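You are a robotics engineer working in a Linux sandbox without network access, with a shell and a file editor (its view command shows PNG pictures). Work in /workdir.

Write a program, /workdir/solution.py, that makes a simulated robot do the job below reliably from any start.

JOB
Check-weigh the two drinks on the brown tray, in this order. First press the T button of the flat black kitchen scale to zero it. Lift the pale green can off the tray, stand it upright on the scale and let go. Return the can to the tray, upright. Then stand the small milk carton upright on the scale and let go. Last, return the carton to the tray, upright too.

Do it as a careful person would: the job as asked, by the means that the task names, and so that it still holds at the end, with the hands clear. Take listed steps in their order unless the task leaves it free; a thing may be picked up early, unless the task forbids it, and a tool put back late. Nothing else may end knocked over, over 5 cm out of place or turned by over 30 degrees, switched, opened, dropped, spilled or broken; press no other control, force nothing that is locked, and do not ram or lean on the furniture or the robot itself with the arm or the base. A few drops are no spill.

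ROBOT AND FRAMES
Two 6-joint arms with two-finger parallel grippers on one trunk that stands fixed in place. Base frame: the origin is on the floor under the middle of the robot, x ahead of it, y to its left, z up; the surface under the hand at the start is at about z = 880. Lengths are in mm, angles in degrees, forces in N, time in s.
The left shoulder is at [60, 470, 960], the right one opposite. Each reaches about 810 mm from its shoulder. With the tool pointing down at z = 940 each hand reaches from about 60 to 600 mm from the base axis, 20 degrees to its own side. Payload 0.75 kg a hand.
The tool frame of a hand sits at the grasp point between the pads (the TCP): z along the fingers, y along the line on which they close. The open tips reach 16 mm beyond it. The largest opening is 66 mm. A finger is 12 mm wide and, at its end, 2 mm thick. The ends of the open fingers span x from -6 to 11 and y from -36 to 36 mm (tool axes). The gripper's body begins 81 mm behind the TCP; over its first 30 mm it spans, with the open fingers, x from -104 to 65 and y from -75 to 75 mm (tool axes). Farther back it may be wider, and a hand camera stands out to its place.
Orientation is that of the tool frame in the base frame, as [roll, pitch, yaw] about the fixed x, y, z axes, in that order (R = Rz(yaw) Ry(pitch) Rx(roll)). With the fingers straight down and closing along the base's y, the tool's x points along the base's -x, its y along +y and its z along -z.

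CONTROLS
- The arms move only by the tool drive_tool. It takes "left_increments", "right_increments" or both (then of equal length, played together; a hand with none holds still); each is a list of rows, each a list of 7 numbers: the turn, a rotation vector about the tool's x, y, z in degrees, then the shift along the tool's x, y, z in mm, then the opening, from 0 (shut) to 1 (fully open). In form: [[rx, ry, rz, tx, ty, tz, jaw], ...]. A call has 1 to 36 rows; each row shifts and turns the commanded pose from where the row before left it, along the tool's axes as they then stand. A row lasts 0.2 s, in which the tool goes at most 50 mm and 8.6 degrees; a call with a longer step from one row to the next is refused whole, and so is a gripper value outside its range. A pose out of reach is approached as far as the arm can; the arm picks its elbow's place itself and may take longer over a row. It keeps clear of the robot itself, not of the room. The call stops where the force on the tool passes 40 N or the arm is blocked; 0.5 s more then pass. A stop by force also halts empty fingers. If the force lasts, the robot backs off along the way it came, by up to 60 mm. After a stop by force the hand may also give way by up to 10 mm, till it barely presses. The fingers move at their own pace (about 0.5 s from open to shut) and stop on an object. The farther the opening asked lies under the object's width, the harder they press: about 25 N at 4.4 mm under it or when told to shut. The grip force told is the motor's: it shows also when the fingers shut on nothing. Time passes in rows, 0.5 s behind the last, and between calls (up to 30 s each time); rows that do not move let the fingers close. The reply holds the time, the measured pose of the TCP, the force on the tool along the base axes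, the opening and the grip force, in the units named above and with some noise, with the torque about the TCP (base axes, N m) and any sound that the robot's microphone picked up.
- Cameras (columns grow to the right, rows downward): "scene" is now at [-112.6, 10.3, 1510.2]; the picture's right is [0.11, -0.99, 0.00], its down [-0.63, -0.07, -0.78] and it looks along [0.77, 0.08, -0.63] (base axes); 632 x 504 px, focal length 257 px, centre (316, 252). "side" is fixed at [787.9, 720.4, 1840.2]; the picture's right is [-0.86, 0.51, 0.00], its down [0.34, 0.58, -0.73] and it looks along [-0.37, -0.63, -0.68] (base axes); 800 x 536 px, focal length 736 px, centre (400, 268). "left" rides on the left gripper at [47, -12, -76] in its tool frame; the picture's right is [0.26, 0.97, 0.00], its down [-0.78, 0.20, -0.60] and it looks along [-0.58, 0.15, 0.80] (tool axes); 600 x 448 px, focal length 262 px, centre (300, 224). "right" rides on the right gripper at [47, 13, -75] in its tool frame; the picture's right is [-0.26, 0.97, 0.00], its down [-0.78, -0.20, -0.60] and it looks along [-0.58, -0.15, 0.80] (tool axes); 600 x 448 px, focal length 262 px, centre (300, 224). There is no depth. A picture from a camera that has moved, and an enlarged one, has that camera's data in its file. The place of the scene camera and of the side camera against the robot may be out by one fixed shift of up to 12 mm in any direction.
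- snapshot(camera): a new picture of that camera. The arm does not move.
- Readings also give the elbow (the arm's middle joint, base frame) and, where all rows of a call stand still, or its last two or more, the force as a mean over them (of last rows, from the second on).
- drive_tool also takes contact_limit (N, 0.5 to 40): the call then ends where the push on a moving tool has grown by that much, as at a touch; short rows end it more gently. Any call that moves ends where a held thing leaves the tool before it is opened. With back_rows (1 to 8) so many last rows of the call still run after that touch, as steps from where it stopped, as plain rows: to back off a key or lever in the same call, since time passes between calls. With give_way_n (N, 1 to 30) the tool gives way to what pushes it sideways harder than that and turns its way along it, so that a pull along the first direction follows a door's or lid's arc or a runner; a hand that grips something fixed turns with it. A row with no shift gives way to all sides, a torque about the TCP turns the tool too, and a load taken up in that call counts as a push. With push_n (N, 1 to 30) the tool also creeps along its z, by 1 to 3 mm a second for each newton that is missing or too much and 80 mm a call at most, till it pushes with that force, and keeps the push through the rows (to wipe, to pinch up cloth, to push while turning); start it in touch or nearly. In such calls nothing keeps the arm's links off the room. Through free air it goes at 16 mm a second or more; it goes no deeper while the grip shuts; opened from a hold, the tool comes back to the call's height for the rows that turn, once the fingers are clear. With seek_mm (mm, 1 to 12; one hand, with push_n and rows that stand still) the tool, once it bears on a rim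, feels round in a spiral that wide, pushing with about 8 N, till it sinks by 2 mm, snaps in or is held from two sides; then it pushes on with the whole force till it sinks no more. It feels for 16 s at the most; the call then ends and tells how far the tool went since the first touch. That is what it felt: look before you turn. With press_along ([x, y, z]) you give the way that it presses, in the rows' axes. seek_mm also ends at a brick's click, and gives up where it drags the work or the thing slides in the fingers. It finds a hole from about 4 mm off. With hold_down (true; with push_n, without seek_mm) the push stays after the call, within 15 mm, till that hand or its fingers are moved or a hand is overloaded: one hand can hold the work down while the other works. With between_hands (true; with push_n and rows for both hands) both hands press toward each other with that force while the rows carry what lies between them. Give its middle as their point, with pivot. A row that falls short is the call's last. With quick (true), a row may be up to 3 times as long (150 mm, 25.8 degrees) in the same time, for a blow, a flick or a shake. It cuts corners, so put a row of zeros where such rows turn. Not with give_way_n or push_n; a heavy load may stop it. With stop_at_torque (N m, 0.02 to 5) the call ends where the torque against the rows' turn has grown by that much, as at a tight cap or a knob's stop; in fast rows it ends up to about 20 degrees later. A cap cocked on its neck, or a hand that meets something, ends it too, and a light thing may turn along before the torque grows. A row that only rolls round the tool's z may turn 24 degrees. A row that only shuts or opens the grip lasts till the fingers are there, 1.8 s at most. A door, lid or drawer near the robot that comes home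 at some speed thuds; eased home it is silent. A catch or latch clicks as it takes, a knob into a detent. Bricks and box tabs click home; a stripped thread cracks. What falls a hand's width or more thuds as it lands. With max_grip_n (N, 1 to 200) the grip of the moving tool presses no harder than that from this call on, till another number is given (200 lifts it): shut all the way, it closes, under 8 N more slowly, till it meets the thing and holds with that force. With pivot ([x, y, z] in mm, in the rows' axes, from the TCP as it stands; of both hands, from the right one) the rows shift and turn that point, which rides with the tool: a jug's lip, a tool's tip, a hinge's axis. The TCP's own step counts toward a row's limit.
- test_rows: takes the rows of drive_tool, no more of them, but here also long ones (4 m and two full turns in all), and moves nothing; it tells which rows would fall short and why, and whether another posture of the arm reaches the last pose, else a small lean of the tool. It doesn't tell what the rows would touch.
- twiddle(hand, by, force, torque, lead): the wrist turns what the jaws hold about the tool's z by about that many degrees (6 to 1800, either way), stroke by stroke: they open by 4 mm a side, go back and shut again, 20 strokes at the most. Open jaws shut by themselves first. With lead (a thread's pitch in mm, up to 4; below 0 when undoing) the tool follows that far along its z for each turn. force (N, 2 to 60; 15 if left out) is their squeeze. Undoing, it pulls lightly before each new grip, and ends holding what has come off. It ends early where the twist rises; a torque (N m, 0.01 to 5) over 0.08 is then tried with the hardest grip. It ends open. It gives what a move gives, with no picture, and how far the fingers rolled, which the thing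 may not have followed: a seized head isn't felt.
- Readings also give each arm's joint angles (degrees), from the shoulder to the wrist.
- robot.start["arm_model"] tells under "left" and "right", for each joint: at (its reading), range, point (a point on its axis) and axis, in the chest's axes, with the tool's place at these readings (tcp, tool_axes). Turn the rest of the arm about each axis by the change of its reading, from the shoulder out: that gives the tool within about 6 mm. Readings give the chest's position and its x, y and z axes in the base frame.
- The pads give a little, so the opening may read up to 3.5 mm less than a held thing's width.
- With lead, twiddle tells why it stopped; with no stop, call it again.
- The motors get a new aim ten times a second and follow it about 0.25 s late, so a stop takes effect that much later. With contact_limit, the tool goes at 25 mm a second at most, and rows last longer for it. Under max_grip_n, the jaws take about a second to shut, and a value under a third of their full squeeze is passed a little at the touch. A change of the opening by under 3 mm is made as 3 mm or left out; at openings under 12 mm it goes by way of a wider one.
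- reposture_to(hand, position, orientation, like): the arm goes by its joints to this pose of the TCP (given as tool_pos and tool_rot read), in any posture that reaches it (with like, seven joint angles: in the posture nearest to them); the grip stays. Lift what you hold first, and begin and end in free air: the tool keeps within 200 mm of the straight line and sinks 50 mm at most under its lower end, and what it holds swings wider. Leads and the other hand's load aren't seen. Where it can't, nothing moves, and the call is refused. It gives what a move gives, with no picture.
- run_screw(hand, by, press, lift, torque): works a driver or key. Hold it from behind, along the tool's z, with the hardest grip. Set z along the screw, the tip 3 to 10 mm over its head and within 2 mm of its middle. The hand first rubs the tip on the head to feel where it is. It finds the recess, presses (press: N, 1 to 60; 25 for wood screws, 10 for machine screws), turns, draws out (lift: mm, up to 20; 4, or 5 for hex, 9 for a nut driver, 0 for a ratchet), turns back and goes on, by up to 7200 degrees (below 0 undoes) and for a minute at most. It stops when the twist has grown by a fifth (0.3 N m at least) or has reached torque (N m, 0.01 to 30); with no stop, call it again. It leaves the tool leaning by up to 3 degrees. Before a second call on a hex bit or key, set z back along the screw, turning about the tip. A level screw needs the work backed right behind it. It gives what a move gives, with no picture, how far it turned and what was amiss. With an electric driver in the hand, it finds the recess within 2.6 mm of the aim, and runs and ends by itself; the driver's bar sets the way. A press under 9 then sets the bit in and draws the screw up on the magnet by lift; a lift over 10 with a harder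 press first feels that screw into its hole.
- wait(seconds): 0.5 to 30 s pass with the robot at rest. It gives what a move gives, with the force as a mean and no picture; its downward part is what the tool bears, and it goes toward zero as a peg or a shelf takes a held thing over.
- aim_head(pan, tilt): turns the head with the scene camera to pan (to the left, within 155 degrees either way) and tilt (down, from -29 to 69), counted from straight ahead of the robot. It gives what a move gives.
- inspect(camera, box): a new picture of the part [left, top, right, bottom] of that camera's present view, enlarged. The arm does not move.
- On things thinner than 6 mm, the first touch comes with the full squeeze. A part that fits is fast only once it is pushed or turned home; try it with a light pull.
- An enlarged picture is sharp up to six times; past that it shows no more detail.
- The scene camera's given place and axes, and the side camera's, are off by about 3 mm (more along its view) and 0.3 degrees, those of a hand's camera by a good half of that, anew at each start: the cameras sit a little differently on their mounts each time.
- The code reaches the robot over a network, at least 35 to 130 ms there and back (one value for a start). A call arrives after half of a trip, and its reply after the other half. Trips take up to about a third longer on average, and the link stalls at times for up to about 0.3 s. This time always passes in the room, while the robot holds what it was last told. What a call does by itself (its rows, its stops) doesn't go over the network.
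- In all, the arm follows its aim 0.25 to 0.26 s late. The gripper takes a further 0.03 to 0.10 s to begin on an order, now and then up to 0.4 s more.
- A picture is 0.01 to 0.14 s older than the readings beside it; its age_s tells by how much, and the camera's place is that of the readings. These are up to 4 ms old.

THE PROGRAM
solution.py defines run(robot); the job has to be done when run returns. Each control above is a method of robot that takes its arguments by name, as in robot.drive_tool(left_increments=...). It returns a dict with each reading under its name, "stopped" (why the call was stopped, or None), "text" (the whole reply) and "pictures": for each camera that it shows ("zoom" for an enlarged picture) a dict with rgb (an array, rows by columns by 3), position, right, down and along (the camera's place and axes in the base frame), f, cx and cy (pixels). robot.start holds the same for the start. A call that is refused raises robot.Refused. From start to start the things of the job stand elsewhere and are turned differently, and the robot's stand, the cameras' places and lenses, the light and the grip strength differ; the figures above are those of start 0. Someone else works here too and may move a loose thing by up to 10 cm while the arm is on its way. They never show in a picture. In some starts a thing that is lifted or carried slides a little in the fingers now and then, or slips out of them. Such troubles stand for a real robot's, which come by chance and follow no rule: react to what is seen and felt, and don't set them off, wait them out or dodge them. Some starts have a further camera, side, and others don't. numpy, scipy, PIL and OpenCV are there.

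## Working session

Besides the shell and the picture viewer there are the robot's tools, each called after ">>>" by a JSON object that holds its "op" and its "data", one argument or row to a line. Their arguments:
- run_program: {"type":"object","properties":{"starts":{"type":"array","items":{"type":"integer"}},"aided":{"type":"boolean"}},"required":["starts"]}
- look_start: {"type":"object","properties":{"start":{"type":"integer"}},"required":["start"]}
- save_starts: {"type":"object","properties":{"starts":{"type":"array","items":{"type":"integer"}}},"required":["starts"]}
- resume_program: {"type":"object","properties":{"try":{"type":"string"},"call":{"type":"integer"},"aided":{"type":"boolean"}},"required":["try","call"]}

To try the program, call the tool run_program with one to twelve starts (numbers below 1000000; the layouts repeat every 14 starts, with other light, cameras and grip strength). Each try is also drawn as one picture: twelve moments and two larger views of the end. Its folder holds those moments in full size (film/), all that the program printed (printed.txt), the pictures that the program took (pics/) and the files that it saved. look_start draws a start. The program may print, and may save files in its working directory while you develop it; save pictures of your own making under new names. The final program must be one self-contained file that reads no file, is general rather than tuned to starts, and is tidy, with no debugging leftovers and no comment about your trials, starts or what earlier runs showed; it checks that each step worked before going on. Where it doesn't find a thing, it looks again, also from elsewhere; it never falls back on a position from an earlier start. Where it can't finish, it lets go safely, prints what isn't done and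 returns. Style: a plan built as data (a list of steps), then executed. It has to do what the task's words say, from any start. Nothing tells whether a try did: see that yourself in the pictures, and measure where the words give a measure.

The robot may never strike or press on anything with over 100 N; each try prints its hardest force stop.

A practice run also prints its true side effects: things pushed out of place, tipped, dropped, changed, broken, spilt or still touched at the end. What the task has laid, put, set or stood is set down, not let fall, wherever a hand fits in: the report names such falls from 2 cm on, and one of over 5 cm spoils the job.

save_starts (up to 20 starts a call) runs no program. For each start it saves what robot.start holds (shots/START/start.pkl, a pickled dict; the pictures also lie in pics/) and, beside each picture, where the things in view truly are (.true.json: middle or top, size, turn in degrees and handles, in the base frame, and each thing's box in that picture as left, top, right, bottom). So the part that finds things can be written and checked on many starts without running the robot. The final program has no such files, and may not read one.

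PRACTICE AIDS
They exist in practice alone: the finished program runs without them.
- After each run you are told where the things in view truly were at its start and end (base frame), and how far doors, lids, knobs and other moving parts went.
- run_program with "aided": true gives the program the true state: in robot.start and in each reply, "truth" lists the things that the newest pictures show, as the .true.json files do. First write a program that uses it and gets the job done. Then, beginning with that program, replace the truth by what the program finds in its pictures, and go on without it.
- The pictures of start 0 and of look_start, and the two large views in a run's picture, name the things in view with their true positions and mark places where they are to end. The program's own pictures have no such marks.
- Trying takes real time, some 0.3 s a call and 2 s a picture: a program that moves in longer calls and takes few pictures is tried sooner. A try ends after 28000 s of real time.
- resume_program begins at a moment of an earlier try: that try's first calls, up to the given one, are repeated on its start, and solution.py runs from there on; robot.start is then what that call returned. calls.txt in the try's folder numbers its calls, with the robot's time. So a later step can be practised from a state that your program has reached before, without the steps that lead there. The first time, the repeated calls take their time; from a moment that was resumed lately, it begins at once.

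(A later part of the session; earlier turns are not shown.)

View /workdir/v/a.png

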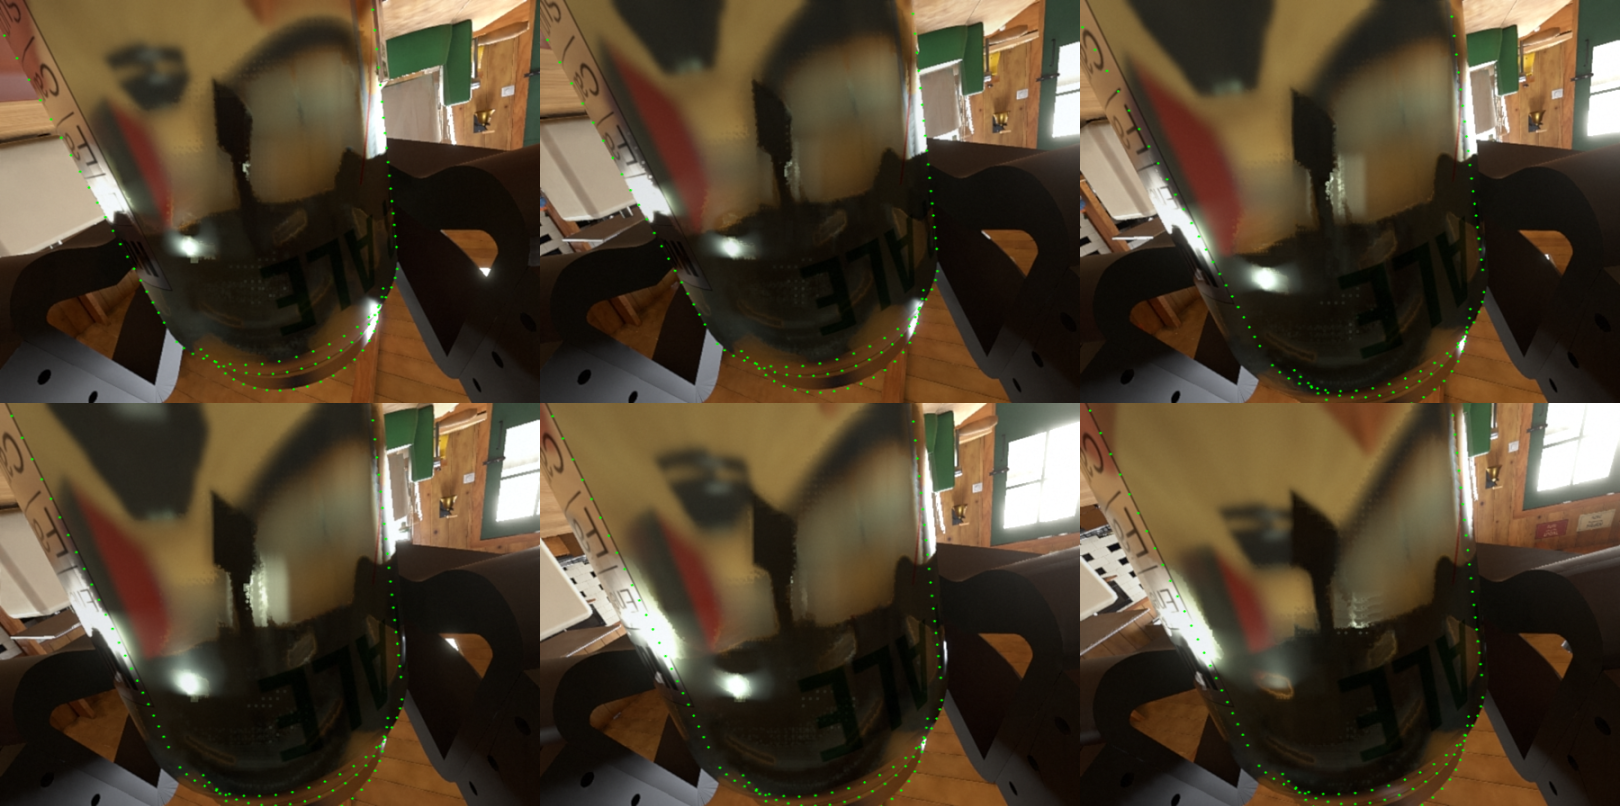

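```bash
cd /workdir && ls && wc -l src/*.py && cat build.sh && cat src/00_head.py src/10_motion.py src/20_shapes.py
```

```text
build.sh
dev
dump.py
mont.py
pics
runs
shots
solution.py
src
src_bak1
src_bak2
start0
v
   89 src/00_head.py
  264 src/10_motion.py
  144 src/20_shapes.py
  195 src/30_vision.py
  271 src/40_plan.py
  178 src/50_room.py
  454 src/60_job.py
 1595 total
#!/bin/bash
cd /workdir
if [ "$1" = dev ]; then cat src/*.py dev/trace.py > solution.py; else cat src/*.py > solution.py; fi
python3 -c "import solution"
"""Check-weigh a can and a milk carton from a tray on a kitchen scale.

Lengths are in mm and angles in degrees, in the robot's base frame unless said otherwise.
"""
import itertools
import math
from collections import namedtuple

import cv2
import numpy as np
from scipy.spatial.transform import Rotation

UP = np.array([0.0, 0.0, 1.0])


class Trouble(Exception):
    """A step cannot be finished."""


class Setback(Trouble):
    """One attempt at a step has failed; another may work."""


# ---------------------------------------------------------------- geometry

Pose = namedtuple("Pose", "p R")
ORIGIN = Pose(np.zeros(3), np.eye(3))


def unit(v):
    return v / np.linalg.norm(v, axis=-1, keepdims=True)


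def turn(vector):
    """Rotation matrix of a rotation vector in degrees."""
    return cv2.Rodrigues(np.radians(np.asarray(vector, float)))[0]


def turn_of(R):
    """Rotation vector, in degrees, of a rotation matrix."""
    return Rotation.from_matrix(R).as_rotvec(degrees=True)


def wrap(angle, period=360.0):
    return (angle + period / 2) % period - period / 2


def heading(v):
    return math.degrees(math.atan2(v[1], v[0]))


def level(azimuth):
    return np.array([math.cos(math.radians(azimuth)), math.sin(math.radians(azimuth)), 0.0])


def pointing(azimuth, tilt):
    """Tool axes with the fingers closing level, leaning by tilt from straight down toward azimuth."""
    z = level(azimuth) * math.sin(math.radians(tilt)) - UP * math.cos(math.radians(tilt))
    y = level(azimuth + 90)
    return np.column_stack([np.cross(y, z), y, z])


def shifted(pose, by):
    return Pose(pose.p + by, pose.R)


def compose(frame, pose):
    return Pose(frame.p + frame.R @ pose.p, frame.R @ pose.R)


def relative(frame, pose):
    return Pose(frame.R.T @ (pose.p - frame.p), frame.R.T @ pose.R)


def apart(a, b):
    """Level distance between two points."""
    return math.hypot(a[0] - b[0], a[1] - b[1])


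def blend(a, b, share):
    return Pose(a.p + share * (b.p - a.p), turn(share * turn_of(b.R @ a.R.T)) @ a.R)


def between(a, b, step, degrees):
    """Evenly spaced poses after a, up to and with b."""
    n = max(1, math.ceil(np.linalg.norm(b.p - a.p) / step), math.ceil(np.linalg.norm(turn_of(b.R @ a.R.T)) / degrees))
    return [blend(a, b, k / n) for k in range(1, n + 1)]


# ---------------------------------------------------------------- the arms

JOINTS = [0, 1, 3, 4, 5, 6]         # of the seven that are told, these move
FULL_OPENING = 66.0
SOFTNESS = 0.0004                   # degrees that a joint gives for each N mm


class Link:
    """Passes calls to the robot; keeps the newest readings and counts the clicks that were heard."""

    def __init__(self, robot):
        self.robot, self.reading, self.clicks = robot, robot.start, 0

    def call(self, name, **arguments):
        reply = getattr(self.robot, name)(**arguments)
        if "left_tool_pos" in reply:
            self.reading = reply
        self.clicks += sum(line.startswith("heard") and "click" in line for line in reply["text"].splitlines())
        return reply

    def picture(self, camera):
        return self.call("snapshot", camera=camera)["pictures"][camera]


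class Chain:
    """Kinematics of one arm, from the model that the robot tells."""

    def __init__(self, start, hand):
        model = start["arm_model"][hand]
        chest, axes = np.array(start["chest position"]), np.array(start["chest axes"])
        self.at = np.array(model["at"])[JOINTS]
        self.range = np.array(model["range"])[JOINTS]
        self.points = chest + np.array(model["point"])[JOINTS] @ axes
        self.axes = unit(np.array(model["axis"])[JOINTS] @ axes)
        self.shoulder, elbow, wrist = self.points[[1, 2, 4]]
        self.upper, self.fore = np.linalg.norm(elbow - self.shoulder), np.linalg.norm(wrist - elbow)
        self.hand = np.linalg.norm(chest + np.array(model["tcp"]) @ axes - wrist)
        self.rest = self._arm_angles(wrist)
        self.waist_sense = np.sign(self.axes[0, 2])

    def wrist(self, pose):
        return pose.p - pose.R[:, 2] * self.hand

    def stretch(self, pose):
        return np.linalg.norm(self.wrist(pose) - self.shoulder)

    def _arm_angles(self, wrist):
        """Heading, lean of the upper arm and bend of the elbow that bring the wrist there."""
        v = wrist - self.shoulder
        d = np.linalg.norm(v)
        inner = math.acos(np.clip((self.upper ** 2 + d * d - self.fore ** 2) / (2 * self.upper * d), -1, 1))
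        bend = math.acos(np.clip((d * d - self.upper ** 2 - self.fore ** 2) / (2 * self.upper * self.fore), -1, 1))
        return np.array([heading(v), math.degrees(math.acos(v[2] / d) - inner), math.degrees(bend)])

    def arm_joints(self, pose):
        """The three joints that place the wrist."""
        change = wrap(self._arm_angles(self.wrist(pose)) - self.rest)
        return self.at[:3] + change * [self.waist_sense, 1, 1]

    def limbs(self, pose):
        """Directions of the elbow's axis, the upper arm and the forearm."""
        azimuth, lean, bend = self._arm_angles(self.wrist(pose))
        upper, fore = (level(azimuth) * math.sin(a) + UP * math.cos(a) for a in np.radians([lean, lean + bend]))
        return level(azimuth + 90), upper, fore

    def wrist_angles(self, pose):
        """Bend between the forearm and the tool (singular at zero), and the forearm's roll."""
        across, _, fore = self.limbs(pose)
        z = pose.R[:, 2]
        return math.degrees(math.acos(np.clip(fore @ z, -1, 1))), heading([z @ np.cross(across, fore), z @ across])

    def joint_lines(self, pose):
        """The six joints' axes, and a point on each."""
        across, upper, fore = self.limbs(pose)
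        z, wrist = pose.R[:, 2], self.wrist(pose)
        return (np.array([UP, across, across, fore, unit(np.cross(fore, z) + 1e-9 * across), z]),
                np.array([self.shoulder, self.shoulder, self.shoulder + self.upper * upper, wrist, wrist, wrist]))

    def offset(self, pose, change):
        """The pose after the first three joints have turned on by change."""
        axes, points = self.joint_lines(pose)
        for joint in (2, 1, 0):
            R = turn(axes[joint] * change[joint] * (self.waist_sense if joint == 0 else 1))
            pose = Pose(points[joint] + R @ (pose.p - points[joint]), R @ pose.R)
        return pose

    def within_reach(self, pose):
        """The pose, drawn in toward the shoulder if the arm would have to be straight."""
        v = self.wrist(pose) - self.shoulder
        allowed = math.sqrt(max((self.upper + self.fore - 4) ** 2 - v[2] ** 2, 0))
        return shifted(pose, -max(0.0, math.hypot(v[0], v[1]) - allowed) * level(heading(v)))

    def swing(self, a, b):
        """Poses from a to b on the way round the shoulder, which keeps the wrist in reach and unwound."""
        ends = []
        for pose in (a, b):
            wrist = self.wrist(pose) - self.shoulder
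            back = turn(-heading(wrist) * UP)
            ends.append((heading(wrist), Pose(back @ wrist, back @ pose.R)))
        (first, near), (last, far) = ends
        n = math.ceil(max(np.linalg.norm(b.p - a.p) / 30, np.linalg.norm(turn_of(b.R @ a.R.T)) / 5, 1))
        poses = []
        for share in np.arange(1, n + 1) / n:
            round_by = turn((first + share * wrap(last - first)) * UP)
            R = round_by @ turn(share * turn_of(far.R @ near.R.T)) @ near.R
            poses.append(Pose(self.shoulder + round_by @ (near.p + share * (far.p - near.p)) + R[:, 2] * self.hand, R))
        return poses


class Bearings:
    """Where a hand truly is against its readings, learnt from what its camera sees of things whose place is known.

    The unknowns are an offset of each joint and a shift of the head's camera.
    """
    SPREAD = np.array([1.0, 0.7, 0.6, 2.5, 2.0, 2.0, 9.0, 9.0, 5.0])

    def __init__(self, chain):
        self.chain, self.offsets, self.sightings = chain, np.zeros(9), []

    @property
    def shift(self):
        return self.offsets[6:]

    def slopes(self, read, point):
        """Shift of a point that rides with the hand, and the hand's turn, for a unit of each unknown."""
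        axes, points = self.chain.joint_lines(read)
        return np.block([[np.cross(np.radians(axes), point - points).T, np.eye(3)], [axes.T, np.zeros((3, 3))]])

    def true(self, read):
        error = self.slopes(read, read.p) @ self.offsets
        return Pose(read.p + error[:3], turn(error[3:]) @ read.R)

    def read(self, true):
        read = true
        for _ in range(4):
            error = self.slopes(read, read.p) @ self.offsets
            read = Pose(true.p - error[:3], turn(-error[3:]) @ true.R)
        return read

    def add(self, read, seen, known, turn_counts):
        """At this reading a frame was seen at one pose, and is known to be at another."""
        weights = np.array([0.25, 0.25, 0.33, 0.8, 0.8, 0.7 * turn_counts])
        miss = np.r_[known.p - seen.p, turn_of(known.R @ seen.R.T)]
        self.sightings.append((self.slopes(read, seen.p) * weights[:, None], miss * weights))
        trust = np.ones(len(self.sightings))
        for _ in range(6):
            normal = np.diag(self.SPREAD ** -2.0) + sum(t * A.T @ A for t, (A, _) in zip(trust, self.sightings))
            self.offsets = np.linalg.solve(normal, sum(t * A.T @ b for t, (A, b) in zip(trust, self.sightings)))
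            trust = np.array([1 / (1 + np.sum((b - A @ self.offsets) ** 2) / 9) ** 2 for A, b in self.sightings])


class Arm:
    """Moves one hand. The joints stick, so each is commanded ahead by the lag it has shown in that direction."""

    def __init__(self, link, hand):
        self.link, self.hand = link, hand
        self.chain = Chain(link.reading, hand)
        self.bearings = Bearings(self.chain)
        self.command, self.command_known = self.read, False
        self.jaw, self.load = 1.0, 0.0
        self.learnt = np.zeros((3, 2))          # correction of the lag: joint by direction (falling, rising)

    def reading(self, name):
        return self.link.reading[f"{self.hand}_{name}"]

    @property
    def read(self):
        """The tool's pose as the motors tell it."""
        return Pose(np.array(self.reading("tool_pos")),
                    Rotation.from_euler("xyz", self.reading("tool_rot"), degrees=True).as_matrix())

    @property
    def pose(self):
        """The tool's pose in the room."""
        return self.bearings.true(self.read)

    @property
    def width(self):
        return self.reading("gripper_width")

    def lags(self, read):
        """Lag of each arm joint in both directions; it grows with the weight that the joint holds out."""
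        lift = np.interp(apart(self.chain.wrist(read), self.chain.shoulder), [150, 410, 540], [0.7, 1.5, 2.4])
        sag = [[SOFTNESS * self.load * apart(read.p, point)] for point in self.chain.joint_lines(read)[1][1:3]]
        return np.array([[-0.15, 0.15], [-lift, 0.4], [-0.35, 0.35]]) - [[0], *sag] + self.learnt

    def drive(self, commands, **options):
        """Play these commanded poses, a row each."""
        rows, poses, last = [], [], self.command
        for command in commands:
            for pose in between(last, self.chain.within_reach(command), 46, 8):
                step = relative(last, pose)
                rows.append([float(v) for v in (*turn_of(step.R), *step.p, self.jaw)])
                poses.append(pose)
                last = pose
        for first in range(0, len(rows), 36):
            batch = rows[first:first + 36]
            stopped = self.link.call("drive_tool", **{self.hand + "_increments": batch}, **options)["stopped"]
            if stopped:
                self.command, self.command_known = self.read, False
                raise Setback(f"the {self.hand} arm was stopped: {stopped}")
            self.command = poses[first + len(batch) - 1]

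    def paced(self, waypoints, step, degrees):
        """Readings to pass on straight lines through these poses, a row apart; the start and the end are gentle."""
        poses = [self.pose]
        for waypoint in waypoints:
            poses += between(poses[-1], waypoint, step / 4, degrees / 4)
        reads = [self.read] + [self.chain.within_reach(self.bearings.read(pose)) for pose in poses[1:]]
        shifts = np.linalg.norm(np.diff([read.p for read in reads], axis=0), axis=1)
        turns = np.array([np.linalg.norm(turn_of(b.R @ a.R.T)) for a, b in zip(reads, reads[1:])])
        # The straighter the arm, the larger the force that is read from the joints' drag, so the slower they go.
        bends = np.abs(np.diff([self.chain.arm_joints(read) for read in reads], axis=0)).max(1)
        bends *= np.interp([self.chain.stretch(read) for read in reads[1:]], [540, 595], [1, 2.5])
        rows = np.r_[0, np.cumsum(np.max([shifts / step, turns / degrees, bends / degrees], axis=0) + 1e-6)]
        strides = np.ones(math.ceil(rows[-1]) + 1)
        strides[[0, -1]] = 0.5
        path = [self.read]
        for place in np.interp(np.cumsum(strides) / strides.sum() * rows[-1], rows, np.arange(len(rows))):
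            first = min(int(place), len(reads) - 2)
            path.append(blend(reads[first], reads[first + 1], place - first))
        return path

    def follow(self, waypoints, step=25.0, degrees=5.0, settle=True):
        """Go through these poses in the room; settling takes the strain off the joints."""
        path = self.paced(waypoints, step, degrees)
        joints = [self.chain.arm_joints(read) for read in path]
        sense, turned_at, commands = np.zeros(3), joints[0].copy(), []
        for read, q in zip(path[1:], joints[1:]):
            moved = np.abs(q - turned_at) > 0.04
            sense[moved], turned_at[moved] = np.sign(q - turned_at)[moved], q[moved]
            lags = self.lags(read)
            commands.append(self.chain.offset(read, lags.mean(1) + sense * (lags[:, 1] - lags[:, 0]) / 2))
        slack = [self.chain.offset(path[-1], lags.mean(1))] if settle else []
        self.drive(commands + [commands[-1]] * 2 + slack)
        short = np.clip(joints[-1] - self.chain.arm_joints(self.read), -0.6, 0.6)
        for joint in np.flatnonzero(sense):
            self.learnt[joint, int(sense[joint] > 0)] += 0.8 * short[joint]

    def travel(self, pose):
        """A longer move through free air."""
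        self.follow(self.chain.swing(self.pose, pose), step=40, degrees=7)

    def reset_command(self):
        """Name the commanded pose outright; after a stop it is not known exactly. In free air only."""
        self.command = self.read
        self.link.call("reposture_to", hand=self.hand, position=self.reading("tool_pos"),
                       orientation=self.reading("tool_rot"), like=self.reading("joint angles"))
        self.command_known, self.learnt = True, np.zeros((3, 2))

    def set_jaws(self, opening, force=200, rows=5):
        self.jaw = opening
        self.drive([self.command] * rows, max_grip_n=force)

    def bearing_force(self):
        """Upward force on the resting tool, with the joints' friction in it."""
        return self.reading("mean force")[2]

    def sink(self, depth, way=-UP):
        """Command the tool lower, from where it was last commanded."""
        lower = shifted(self.command, depth * way)
        self.drive(between(self.command, lower, 2.0, 5) + [lower] * 3)


# ---------------------------------------------------------------- shapes
# Each shape has its origin in the middle of its foot. edges(eye) gives the points of the edges that an eye
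# at that place (in the shape's own frame) sees, with their directions and weights.

Edges = namedtuple("Edges", "points ways weights")


def line(a, b, weight=1.0, pitch=3.0):
    a, b = np.asarray(a, float), np.asarray(b, float)
    n = max(2, round(np.linalg.norm(b - a) / pitch))
    points = a + (b - a) * ((np.arange(n) + 0.5) / n)[:, None]
    return Edges(points, np.tile(unit(b - a), (n, 1)), np.full(n, weight))


def arc(centre, radius, middle=0.0, half=180.0, weight=1.0, pitch=3.0):
    n = max(2, round(radius * math.radians(2 * half) / pitch))
    a = np.radians(middle + half * ((2 * np.arange(n) + 1) / n - 1))
    points = np.asarray(centre, float) + radius * np.stack([np.cos(a), np.sin(a), 0 * a], 1)
    return Edges(points, np.stack([-np.sin(a), np.cos(a), 0 * a], 1), np.full(n, weight))


def joined(parts):
    return Edges(*(np.concatenate(column) for column in zip(*parts)))


def rounded_outline(half_x, half_y, radius, eye, near_z, z, pitch):
    """Outline of a slab: its top edge at z, but on the sides that face the eye its lower edge at near_z."""
    x, y = half_x - radius, half_y - radius
    parts = [line([half_x, -y, z], [half_x, y, z], pitch=pitch), line([x, half_y, z], [-x, half_y, z], pitch=pitch),
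             line([-half_x, y, z], [-half_x, -y, z], pitch=pitch), line([-x, -half_y, z], [x, -half_y, z], pitch=pitch)]
    for sx, sy in itertools.product((1, -1), repeat=2):
        parts.append(arc([sx * x, sy * y, z], radius, heading([sx, sy]), 45, pitch=pitch))
    rim = joined(parts)
    rim.points[np.sum(np.cross(rim.ways, UP) * (eye - rim.points), 1) > 0, 2] = near_z
    return rim


def box_corners(half_x, half_y, low, high):
    return np.array(list(itertools.product((-half_x, half_x), (-half_y, half_y), (low, high))), float)


class Can:
    name = "can"
    radius, height, weight = 33.0, 122.0, 0.15
    symmetry = 0
    pinch_depth = -24.0     # it is as wide as the open fingertips, so it is taken deep in the jaws, which are wider
    pinch_heights = [48, 68], [88, 96]          # by the hand's tilt; its top has to stay in view of the hand's camera
    mark = np.array([0.0, 0.0, 110.0])          # the point that a hand's camera fixes best
    hull = np.concatenate([arc([0, 0, z], r, pitch=12).points for r, z in ((26, 0), (33, 12), (33, 105), (27.6, 122))])

    @classmethod
    def distance(cls, points):
        beside = np.linalg.norm(points[..., :2], axis=-1) - cls.radius
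        return np.hypot(np.maximum(beside, 0), np.maximum(points[..., 2] - cls.height, 0))

    @staticmethod
    def edges(eye):
        facing, away = heading(eye), math.hypot(eye[0], eye[1])
        half = math.degrees(math.acos(min(1.0, 33 / max(away, 1.0))))
        parts = [arc([0, 0, 121.3], 27.3, facing, 180 if eye[2] > 122 else half, 1.0)]
        if half > 20:
            parts += [arc([0, 0, 113], 29.1, facing, half, 2.0), arc([0, 0, 104.4], 33, facing, half - 5, 0.7),
                      arc([0, 0, 16.2], 33, facing, half - 5, 0.7)]
            for side in (level(facing - half), level(facing + half)):
                parts.append(line(33 * side + 14 * UP, 33 * side + 103 * UP))
        return joined(parts)


class Carton:
    """At no turn its fin runs along y."""
    name = "carton"
    radius, height, weight = 40.0, 98.0, 2.4
    symmetry = 180
    pinch_depth = 14.0
    pinch_heights = [62, 68], [44, 51]          # by the hand's tilt; the hand's camera has to clear the tray's rim
    mark = np.array([0.0, 0.0, 70.0])
    half, eaves, ridge = 28.2, 66.3, 89.4
    hull = np.concatenate([box_corners(half, half, 0, eaves), box_corners(1, half, ridge, height)])

    @classmethod
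    def distance(cls, points):
        beyond = np.abs(points) - [cls.half, cls.half, cls.height]
        over_roof = (np.abs(points) - [cls.half, 0, cls.eaves]) @ unit(np.array([cls.height - cls.eaves, 0, cls.half]))
        return np.maximum(np.linalg.norm(np.maximum(beyond, 0), axis=-1), over_roof)

    @classmethod
    def edges(cls, eye):
        a, e, r, h = cls.half, cls.eaves, cls.ridge, cls.height
        wall = {s: s * eye[0] > a + 3 for s in (1, -1)}
        gable = {s: s * eye[1] > a + 3 for s in (1, -1)}
        roof = {s: (s * eye[0] - a) * (r - e) + (eye[2] - e) * a > 0 for s in (1, -1)}
        parts = [line([0, -a, h - 0.3], [0, a, h - 0.3])]
        for s in (1, -1):
            parts.append(line([0, s * a, r], [0, s * a, h]))
            if wall[s]:
                parts.append(line([s * a, -a, 0], [s * a, a, 0], 0.6))
            if wall[s] or roof[s]:
                parts.append(line([s * a, -a, e], [s * a, a, e]))
            if roof[s] and s * eye[0] > 20:
                parts.append(line([s, -a, r], [s, a, r], 0.5))
            if gable[s]:
                parts += [line([-a, s * a, 0], [a, s * a, 0], 0.6), line([-a, s * a, e], [a, s * a, e], 0.6)]
            for t in (1, -1):
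                if wall[s] or gable[t]:
                    parts.append(line([s * a, t * a, 0], [s * a, t * a, e], 0.4 if wall[s] and gable[t] else 1.0))
                if gable[t] or roof[s] and (s * eye[0] > -10 or t * eye[1] > 0):
                    parts.append(line([s * a, t * a, e], [s, t * a, r]))
        return joined(parts)


class Scale:
    """Its display lies at the -y end, with the T button beside it."""
    name = "scale"
    half_x, half_y, height = 85.0, 110.0, 18.0
    symmetry = 360
    button, display = np.array([55.0, -86.0, 21.0]), np.array([0.0, -86.5, 18.3])
    top, mark = height, button / 2 + [0, 0, 9]
    hull = box_corners(half_x - 6, half_y - 6, 10, height)

    @classmethod
    def edges(cls, eye):
        rim = rounded_outline(cls.half_x, cls.half_y, 20, eye, 12.0, cls.height - 0.5, 6)
        corners = [cls.display + [x * 30.5, y * 12.2, 0] for x, y in ((1, 1), (-1, 1), (-1, -1), (1, -1))]
        display = [line(a, b, pitch=4) for a, b in zip(corners, corners[1:] + corners[:1])]
        return joined([rim, *display, arc(cls.button, 9, weight=0.5)])


class Tray:
    name = "tray"
    half_x, half_y, height, top = 175.0, 125.0, 20.0, 4.0
    symmetry = 180
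    hull = box_corners(half_x - 8, half_y - 8, top, height)

    @classmethod
    def edges(cls, eye):
        return rounded_outline(cls.half_x + 0.5, cls.half_y + 0.5, 25, eye, 17.0, cls.height - 0.5, 8)


def finger_outline(side, width):
    """Root, tip, tip and root corner of one finger as its hand's camera sees it, in the tool frame."""
    corners = np.array([[19.9, 24.4, -40.0], [8.3, 0.0, 17.0], [-2.6, 0.7, 19.0], [-23.9, 6.5, -40.0]])
    return (corners + [0, width / 2, 0]) * [1, side, 1]
```

```bash
cd /workdir && cat src/30_vision.py
```

```text
# ---------------------------------------------------------------- pictures

COLOUR_GAIN = 3.0           # edges between hues count for more than edges between shades

Fit = namedtuple("Fit", "pose score seen")


class View:
    """A picture with its camera. Parts of it that are known to be hidden count for nothing."""

    def __init__(self, picture):
        self.rgb = np.ascontiguousarray(picture["rgb"][..., :3])
        self.eye = np.asarray(picture["position"], float)
        self.axes = np.array([picture["right"], picture["down"], picture["along"]], float)
        self.f, self.centre = picture["f"], np.array([picture["cx"], picture["cy"]])
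        self.free = np.ones(self.rgb.shape[:2], np.float32)
        self._fields = {}

    def move(self, frame):
        """Take the camera's place as given in this frame, and go over to the frame that this one is given in."""
        self.eye, self.axes = frame.p + frame.R @ self.eye, self.axes @ frame.R.T

    def project(self, points):
        v = (points - self.eye) @ self.axes.T
        return self.centre + self.f * v[..., :2] / np.maximum(v[..., 2:], 1.0)

    def mm_per_pixel(self, point):
        return max((point - self.eye) @ self.axes[2], 20.0) / self.f

    def outline(self, points, grow=0):
        """Mask of the convex hull of these points."""
        mask = np.zeros(self.free.shape, np.uint8)
        hull = cv2.convexHull(np.clip(self.project(points) - 0.5, -9000, 9000).round().astype(np.int32))
        cv2.fillConvexPoly(mask, hull, 1)
        if grow:
            cv2.polylines(mask, [hull], True, 1, 2 * int(grow))
        return mask > 0

    def hide(self, points, grow=4):
        self.free[self.outline(points, grow)] = 0

    @staticmethod
    def sample(image, pixels):
        flat = pixels.reshape(-1, 2).astype(np.float32) - 0.5
        rows = np.pad(flat, ((0, -len(flat) % 1024), (0, 0))).reshape(-1, 1024, 2)
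        values = cv2.remap(image, rows, None, cv2.INTER_LINEAR, borderValue=0)
        return values.reshape(-1, *image.shape[2:])[:len(flat)].reshape(*pixels.shape[:-1], *image.shape[2:])

    def field(self, blur):
        """Direction of the edge at each pixel, as a doubled angle; its length is near 1 at any clear edge."""
        blur = 2 ** (round(2 * math.log2(max(blur, 0.7))) / 2)
        if blur not in self._fields:
            if not self._fields:
                image = cv2.GaussianBlur(np.log(self.rgb.astype(np.float32) + 25), (0, 0), 1.0)
                image += COLOUR_GAIN * cv2.GaussianBlur(image - image.mean(2, keepdims=True), (0, 0), 0.8)
                gx, gy = cv2.Sobel(image, -1, 1, 0, scale=1 / 8), cv2.Sobel(image, -1, 0, 1, scale=1 / 8)
                xx, yy, xy = (gx * gx).sum(2), (gy * gy).sum(2), (gx * gy).sum(2)
                size = np.sqrt(xx + yy) + 1e-6
                self._fields[0] = np.dstack([xx - yy, 2 * xy]) / (size * (size + 0.05))[..., None]
            self._fields[blur] = cv2.GaussianBlur(self._fields[0], (0, 0), blur) * math.hypot(1, blur / 1.6)
        return self._fields[blur]

    def normals(self, points, ways):
        """Where these edge points appear, and the direction across each edge."""
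        pixels = self.project(points)
        along = self.project(points + 0.1 * ways) - pixels + 1e-9
        return pixels, unit(along[..., ::-1] * [1, -1])

    def agreement(self, pixels, normals, blur):
        nx, ny = normals[..., 0], normals[..., 1]
        field = self.sample(self.field(blur), pixels)
        return np.tanh(field[..., 0] * (nx * nx - ny * ny) + field[..., 1] * 2 * nx * ny) * self.sample(self.free, pixels)


def placed(edges_of, pose, view):
    edges = edges_of(pose.R.T @ (view.eye - pose.p))
    return Edges(edges.points @ pose.R.T + pose.p, edges.ways @ pose.R.T, edges.weights)


def hull_of(shape, pose):
    return shape.hull @ pose.R.T + pose.p


def grid(*axes):
    """All points of a lattice; each axis is given as (half extent, step)."""
    return np.array(list(itertools.product(*(np.arange(-(h // s) * s, h + 1e-6, s) for h, s in axes))))


def shift_scores(view, edges_of, pose, shifts, blur_mm, most=160):
    """How well the edges agree with the picture for each shift of the pose."""
    edges = placed(edges_of, pose, view)
    every = max(1, round(len(edges.points) / most))
    points, ways, weights = (column[::every] for column in edges)
    normals = view.normals(points, ways)[1]
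    pixels = view.project((points + shifts[:, None]).astype(np.float32))
    agreement = view.agreement(pixels, normals, blur_mm / view.mm_per_pixel(pose.p))
    return agreement @ weights / np.maximum(view.sample(view.free, pixels) @ weights, 0.35 * weights.sum())


def refine(view, edges_of, pose, slack, reach_mm=5.0):
    """Pull the edges onto the picture's. Slack is how far the pose may be out: three shifts and three turns."""
    first, slack = pose, np.maximum(slack, 1e-3)
    scale = view.mm_per_pixel(placed(edges_of, pose, view).points.mean(0))
    for reach in np.geomspace(max(reach_mm / scale, 3.0), 2.5, 8):
        edges = placed(edges_of, pose, view)
        pivot = edges.points.mean(0)
        pixels, normals = view.normals(edges.points, edges.ways)
        offsets = np.linspace(-reach, reach, 25)
        across = view.agreement(pixels[:, None] + offsets[:, None] * normals[:, None], normals[:, None], reach / 5)
        across = np.maximum(across, 0) * (1 - 0.5 * (offsets / reach) ** 2)
        best = across.argmax(1)
        strength, miss = across.max(1), offsets[best]
        moves = [np.tile(axis, (len(pixels), 1)) for axis in np.eye(3)]
        moves += [np.cross(np.radians(axis), edges.points - pivot) for axis in np.eye(3)]
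        slopes = np.stack([np.sum((view.project(edges.points + 0.1 * m) - pixels) * normals, 1) * 10 for m in moves], 1)
        drift = np.r_[pivot - (first.p + first.R @ pose.R.T @ (pivot - pose.p)), turn_of(pose.R @ first.R.T)]
        step = np.zeros(6)
        for _ in range(4):
            weights = edges.weights * strength ** 2 / (1 + ((miss - slopes @ step) / (0.3 * reach)) ** 2) ** 2
            weights = weights / (1 + reach / 3)
            step = np.linalg.solve(slopes.T @ (slopes * weights[:, None]) + np.diag(slack ** -2.0),
                                   slopes.T @ (weights * miss) - drift / slack ** 2)
        R = turn(step[3:])
        pose = Pose(pivot + step[:3] + R @ (pose.p - pivot), R @ pose.R)
    return judged(view, edges_of, pose)


def judged(view, edges_of, pose):
    """The pose with the agreement of its edges, and the share of them that is in view."""
    edges = placed(edges_of, pose, view)
    pixels, normals = view.normals(edges.points, edges.ways)
    seen = view.sample(view.free, pixels) @ edges.weights
    blur = max(1.0, 0.4 / view.mm_per_pixel(edges.points.mean(0)))
    return Fit(pose, view.agreement(pixels, normals, blur) @ edges.weights / max(seen, 1e-6), seen / edges.weights.sum())


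def search(view, edges_of, guesses, shifts, slack, blur_mm, tries=4):
    """Best fit near any of the guessed poses, shifted by any of the shifts."""
    scores = np.array([shift_scores(view, edges_of, guess, shifts, blur_mm) for guess in guesses])
    fits = []
    for _ in range(tries):
        which, where = np.unravel_index(scores.argmax(), scores.shape)
        fits.append(refine(view, edges_of, shifted(guesses[which], shifts[where]), slack, 2.5 * blur_mm))
        scores[:, np.linalg.norm(shifts - shifts[where], axis=1) < 4 * blur_mm] = -1
    return max(fits, key=lambda fit: fit.score * min(1.0, fit.seen / 0.35))


def finger_edges(width):
    def edges(_):
        outlines = [finger_outline(side, width) for side in (1, -1)]
        return joined([line(a, b, pitch=pitch) for outline in outlines
                       for a, b, pitch in zip(outline, outline[1:], (2.0, 0.7, 2.0))])
    return edges


def mount_error(picture, tool, width):
    """Where the hand's camera truly sits against the fingers: a shift in the tool frame, and its score."""
    fit = search(View(picture), finger_edges(width), [tool], grid((5, 1), (5, 1), (6, 1.5)) @ tool.R.T,
                 [5, 5, 5, 0, 0, 0], 0.6, tries=2)
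    return tool.R.T @ (tool.p - fit.pose.p), fit.score


def hide_fingers(view, width):
    for side in (1, -1):
        outline = finger_outline(side, width)
        roots = outline[[0, 3]] + 0.25 * (outline[[0, 3]] - outline[[1, 2]])
        view.hide(np.concatenate([outline, roots, roots + [0, 40 * side, 0]]))


def in_fingers(view, drink, last):
    """How a held drink sits, in the tool frame. It may have slid down and swung round the pinch since the last fit."""
    def settled(pose):
        for reach in (3.5, 2.0):
            fit = refine(view, drink.edges, pose, [4, 1.5, 4, 2, 4, 2], reach)
            pose = fit.pose
        return fit

    def merit(fit):
        return fit.score - 0.002 * np.linalg.norm(hull_of(drink, fit.pose) - hull_of(drink, last.pose), axis=1).mean()

    fits = [judged(view, drink.edges, last.pose), settled(last.pose)]
    if fits[0].score < last.score - 0.06:
        pinch, up = np.array([0.0, 0.0, drink.pinch_depth]), last.pose.R[:, 2]
        guesses = [Pose(pinch + R @ (last.pose.p - pinch), R @ last.pose.R)
                   for R in (turn([0, angle, 0]) for angle in range(-28, 29, 4))]
        shifts = np.array([out * np.cross([0, 1, 0], up) - down * up
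                           for out in range(-14, 15, 2) for down in range(-6, 41, 2)])
        scores = np.array([shift_scores(view, drink.edges, guess, shifts, 1.5) for guess in guesses])
        for _ in range(12):
            which, where = np.unravel_index(scores.argmax(), scores.shape)
            fits.append(settled(shifted(guesses[which], shifts[where])))
            scores[max(which - 1, 0):which + 2, np.linalg.norm(shifts - shifts[where], axis=1) < 5] = -1
    return max(fits, key=merit)
```

```bash
cd /workdir && cat src/40_plan.py
```

```text
# ---------------------------------------------------------------- grips and paths

LONGEST_STRETCH = 594.0     # shoulder to wrist, with the elbow still a little bent
CARRY_LIFT = 13.0           # a carried drink's foot over the tray's rim or floor: one that slips does not fall far
STRETCH = 20.0              # of a carry, between two looks at the drink
LEAST_GAPS = (14.0, 5.0)    # between a hand and a drink that it passes: as a rule, and at a pinch
LOAD_GAP = 14.0             # between a carried drink and the other

# The outside of the open hand and the wrist, in the tool frame: two edges of each finger, and points all over.
FINGERS = [np.array([[[9, 36, 17], [15, 46, -12], [21, 58, -42], [26, 68, -62]],
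                     [[-4, 36, 17], [-14, 40, -12], [-25, 46, -42], [-25, 60, -62]]]) * [1.0, side, 1.0]
           for side in (1, -1)]
HAND = np.concatenate([
    *(np.linspace(a, b, 4) for finger in FINGERS for edge in finger for a, b in zip(edge, edge[1:])),
    list(itertools.product((-40, 0, 20, 38), range(-75, 76, 15), (-81, -96, -111))),
    list(itertools.product((45, 62), (-22, 0, 22), (-66, -92))),
    list(itertools.product((-35, 35), (-35, 0, 35), range(-230, -120, 20)))])

Grip = namedtuple("Grip", "hand azimuth tilt")
Spot = namedtuple("Spot", "p azimuth")              # where a drink's foot is, and which way the hand then points
Leg = namedtuple("Leg", "grip route cost")          # one pick, carry and set-down


def grasp_pose(shape, foot, azimuth, tilt):
    R = pointing(azimuth, tilt)
    return Pose(foot + np.interp(tilt, *shape.pinch_heights) * UP - R @ [1, 0, shape.pinch_depth], R)


def hover_pose(shape, foot, azimuth, tilt):
    """Straight over the grasp, with the fingertips and the hand's camera above the drink."""
    grasp = grasp_pose(shape, foot, azimuth, tilt)
    tips, camera = (grasp.p[2] + grasp.R[2] @ point for point in ([9, 0, 17], [47, 0, -75]))
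    top = foot[2] + shape.height
    return shifted(grasp, max(top + (-2 if shape is Can else 7) - tips, top + 12 - camera) * UP)


def look_pose(shape, foot, azimuth, tilt):
    """Farther back, where the hand's camera has the whole drink in view and the hand is high over both drinks."""
    R = pointing(azimuth, min(tilt, 50))
    return Pose(foot + (shape.height + 8) * UP - (105 if shape is Can else 130) * R[:, 2], R)


def posture_cost(arm, pose):
    """Infinite for a pose that the arm cannot take with ease; otherwise higher the nearer it is to that."""
    chain, pose = arm.chain, shifted(pose, -arm.bearings.shift)
    stretch = chain.stretch(pose)
    if stretch > LONGEST_STRETCH or chain.arm_joints(pose)[1] > chain.range[1, 1] - 4:
        return math.inf
    bend, roll = chain.wrist_angles(pose)
    if bend < 14 or abs(roll) > 120:
        return math.inf
    return 1.5 * max(0, 26 - bend) + 0.3 * max(0, abs(roll) - 75) + 0.6 * max(0, stretch - 575)


def gap(points, drink, pose):
    """Distance from the nearest of these points to a drink."""
    return drink.distance((points - pose.p) @ pose.R).min()


def crowding(room):
    return max(0, 45 - room) + 2 * max(0, 20 - room)


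def shunning(grip, failed):
    """The cost of being like grips that have failed."""
    like = [old for old in failed if old.hand == grip.hand and abs(wrap(old.azimuth - grip.azimuth)) < 10]
    return sum(25 if old.tilt == grip.tilt else 10 for old in like)


def other_than(drink):
    return Carton if drink is Can else Can


def inside(shape, pose, point):
    """How far a point lies inside the outline of the tray or the scale; below zero outside."""
    local = (point - pose.p) @ pose.R
    return np.minimum(shape.half_x - np.abs(local[..., 0]), shape.half_y - np.abs(local[..., 1]))


def spread(points, distance, avoided, key):
    """A choice of these points that lie apart from each other and from the avoided one, in the key's order."""
    chosen = [avoided]
    for point in sorted((point for point, _ in points), key=key):
        if all(apart(point, other) > distance for other in chosen):
            chosen.append(point)
    return chosen[1:]


def landing(pose, leg):
    """The pose of a drink after a carry."""
    return Pose(leg.route[-1].p, turn((leg.route[-1].azimuth - leg.grip.azimuth) * UP) @ pose.R)


class Planner:
    """Chooses the hand, the grip and a low route round the other drink."""

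    def __init__(self, arms, places, shape, least_gap, failed=()):
        self.arms, self.shape, self.least_gap, self.failed = arms, shape, least_gap, failed
        self.tray, self.scale, self.own, self.other = (places[key] for key in (Tray, Scale, shape, other_than(shape)))

    def radial(self, hand, point):
        return heading(point - self.arms[hand].chain.shoulder)

    def room(self, points):
        return gap(points, other_than(self.shape), self.other)

    def load_room(self, foot):
        """Room round the carried drink. One that stands close to the other only has to draw away from it."""
        spared = 25 + self.shape.radius - self.room(self.own.p) - 0.5 * apart(foot, self.own.p)
        return self.room(foot) - self.shape.radius + max(0.0, spared)

    def pose_cost(self, hand, pose, foot=None):
        """Infinite for a pose out of reach or too near something; otherwise higher the less room there is."""
        cost = posture_cost(self.arms[hand], pose)
        if cost == math.inf:
            return cost
        points = HAND @ pose.R.T + pose.p
        room = self.room(points)
        if foot is not None:
            room = min(room, self.load_room(foot) + self.least_gap - LOAD_GAP)
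        if room < self.least_gap or points[:, 2].min() < self.tray.p[2] + Tray.height + 9:
            return math.inf
        return cost + crowding(room)

    def spot_cost(self, hand, spot, tilt):
        """Cost of taking or leaving the drink at a spot."""
        worst = 0.0
        for pose_at in (hover_pose, grasp_pose, look_pose):
            worst = max(worst, self.pose_cost(hand, pose_at(self.shape, *spot, tilt)))
            if worst == math.inf:
                break
        return worst + 0.25 * abs(wrap(spot.azimuth - self.radial(hand, spot.p)))

    def azimuths(self, hand, point, turned=None):
        """Ways that the hand may point at a drink; a carton that stands so turned is taken across its walls."""
        radial = self.radial(hand, point)
        if turned is None or self.shape is Can:
            return [radial + off for off in (0, -12, 12, -24, 24, -38, 38)]
        offs = wrap(turned + np.arange(4) * 90 - radial)
        return [radial + off for off in offs if abs(off) < 65]

    def scale_points(self):
        """Points on the scale's plate clear of its display and button, each with a cost."""
        for x, y in itertools.product((0, -14, 14, -28, 28), (8, -8, 24, -24, 40)):
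            yield self.scale.p + self.scale.R @ [x, y, Scale.height], 0.02 * (x * x + (y - 5) ** 2)

    def tray_points(self, wanted):
        """Free points on the tray's floor, each with a cost that grows with its distance from the wanted one."""
        local = [(wanted - self.tray.p) @ self.tray.R + [x, y, 0] for x, y in ((0, 0), *grid((15, 15), (15, 15)))]
        for x, y, _ in local + [(x, y, 0) for x, y in grid((116, 29), (66, 22))]:
            point = self.tray.p + self.tray.R @ [x, y, Tray.top]
            if inside(Tray, self.tray, point) >= 58 and apart(point, self.other.p) > 104:
                yield point, 0.3 * np.linalg.norm((point - wanted)[:2])

    def ends(self, hand, tilt, points, turned=None):
        """Good spots among these points, as (cost, spot): for each way of pointing, the best two that lie apart."""
        shoulder, reach = self.arms[hand].chain.shoulder, LONGEST_STRETCH + 230 * math.sin(math.radians(tilt))
        ways = {}
        for point, cost in sorted((pair for pair in points if apart(pair[0], shoulder) < reach), key=lambda pair: pair[1]):
            for way, azimuth in enumerate(self.azimuths(hand, point, turned)):
                kept = ways.setdefault(way, [])
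                if len(kept) < 4 or cost + 10 < kept[0][0]:
                    spot = Spot(point, azimuth)
                    total = cost + self.spot_cost(hand, spot, tilt)
                    if total < math.inf:
                        ways[way] = sorted(kept + [(total, spot)], key=lambda pair: pair[0])
        found = []
        for best, *others in filter(None, ways.values()):
            found += [best] + [pair for pair in others if apart(pair[1].p, best[1].p) > 25][:1]
        return sorted(found, key=lambda pair: pair[0])

    def along(self, hand, start, vias, end):
        """Spots at carrying height from start to end; the hand's angle to the arm changes evenly."""
        corners = np.array([p[:2] for p in (start.p, *vias, end.p)])
        lengths = np.linalg.norm(np.diff(corners, axis=0), axis=1) + 1e-6
        ends = np.r_[0, np.cumsum(lengths)]
        marks = np.unique([mark for a, b in zip(ends, ends[1:]) for mark in np.linspace(a, b, math.ceil((b - a) / STRETCH) + 1)])
        offs = [wrap(spot.azimuth - self.radial(hand, spot.p)) for spot in (start, end)]
        points = np.stack([np.interp(marks, ends, column) for column in corners.T] + [0 * marks], 1)
        dips = np.clip(inside(Tray, self.tray, points) - self.shape.radius - 18, 0, Tray.height - Tray.top)
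        points[:, 2] = WORKTOP + Tray.height + CARRY_LIFT - dips
        return [Spot(p, self.radial(hand, p) + np.interp(mark, ends[[0, -1]], offs)) for p, mark in zip(points, marks)]

    def route(self, grip, start, end):
        """The best route between two spots, as (cost, spots)."""
        detours = [[self.other.p + radius * level(angle)] for radius in (105, 135, 170) for angle in range(0, 360, 30)]
        best = (math.inf, None)
        for vias in [[]] + detours:
            spots = self.along(grip.hand, start, vias, end)
            feet = np.array([spot.p for spot in spots])
            cost = 0.1 * np.linalg.norm(np.diff(feet, axis=0), axis=1).sum()
            depths = np.maximum(inside(Tray, self.tray, feet), inside(Scale, self.scale, feet))
            cost += 0.3 * max(0, -depths.min()) + 2 * np.sum(np.abs(depths) < self.shape.radius)    # few edges below
            worst = 0.0
            for spot in spots:
                if cost + worst >= best[0]:
                    break
                here = self.pose_cost(grip.hand, grasp_pose(self.shape, *spot, grip.tilt), spot.p)
                cost, worst = cost + 0.5 * here / len(spots), max(worst, 0.7 * here)
            if cost + worst < best[0]:
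                best = (cost + worst, spots + [end])
        return best

    def leg(self, pose, points):
        """The best single carry of the drink from its pose to one of the points, or None."""
        options = []
        for hand, tilt in itertools.product(self.arms, (40, 48, 55, 62, 68) + ((74,) if self.shape is Can else ())):
            starts = self.ends(hand, tilt, [(pose.p, 0.0)], heading(pose.R[:, 0]))
            ends = self.ends(hand, tilt, points) if starts else []
            for (a, start), (b, end) in itertools.product(starts, ends):
                grip = Grip(hand, start.azimuth, tilt)
                options.append((a + b + 0.6 * abs(tilt - 48) + shunning(grip, self.failed), grip, start, end))
        legs = []
        for cost, grip, start, end in sorted(options, key=lambda option: option[0])[:150]:
            more, route = self.route(grip, start, end)
            if route:
                legs.append(Leg(grip, route, cost + more))
            if len(legs) == 4:
                break
        return min(legs, key=lambda leg: leg.cost, default=None)

    def points_on(self, base, wanted):
        return list(self.scale_points() if base is Scale else self.tray_points(wanted))

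    def points_near(self, near):
        return [(point, apart(point, near)) for point, _ in (*self.tray_points(near), *self.scale_points())]

    def onward(self, grip, start, points):
        """The best route to one of the points for a drink that is already in the hand, or None."""
        routes = [(cost + more, route) for cost, end in self.ends(grip.hand, grip.tilt, points)
                  for more, route in [self.route(grip, start, end)] if route]
        return min(routes, key=lambda pair: pair[0], default=(0, None))[1]

    def relay(self, points):
        """The first of two carries, by way of another spot, where one hand cannot reach both ends."""
        best = (math.inf, None)
        for stop in spread(self.points_near(self.tray.p), 40, self.own.p, key=lambda point: apart(point, self.scale.p)):
            first = self.leg(self.own, [(stop, 0.0)])
            if first and first.cost < best[0]:
                second = self.leg(landing(self.own, first), points)
                if second and first.cost + second.cost < best[0]:
                    best = (first.cost + second.cost, first)
        return best[1]

    def toward(self, base, home):
        """The next carry on the way to the scale, or to a point on the tray; None if there is no way."""
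        points = self.points_on(base, home)
        return self.leg(self.own, points) or self.relay(points)

    def asides(self):
        """Carries that only take the drink elsewhere on the tray, the farthest from the other drink first."""
        stops = spread(self.tray_points(self.tray.p), 55, self.own.p, key=lambda point: -apart(point, self.other.p))
        return filter(None, (self.leg(self.own, [(stop, 0.0)]) for stop in stops))


def next_carry(arms, places, drink, base, home, failed):
    """Which drink to carry next, and its leg. The other drink goes first only where it is in the way."""
    def toward(places):
        legs = (Planner(arms, places, drink, least_gap, failed).toward(base, home) for least_gap in LEAST_GAPS)
        return next(filter(None, legs), None)

    leg, other = toward(places), other_than(drink)
    if leg:
        return drink, leg
    for least_gap in LEAST_GAPS:
        for leg in Planner(arms, places, other, least_gap, failed).asides():
            if toward({**places, other: landing(places[other], leg)}):
                return other, leg
    raise Trouble(f"no hand can bring the {drink.name} to the {base.name}")
```

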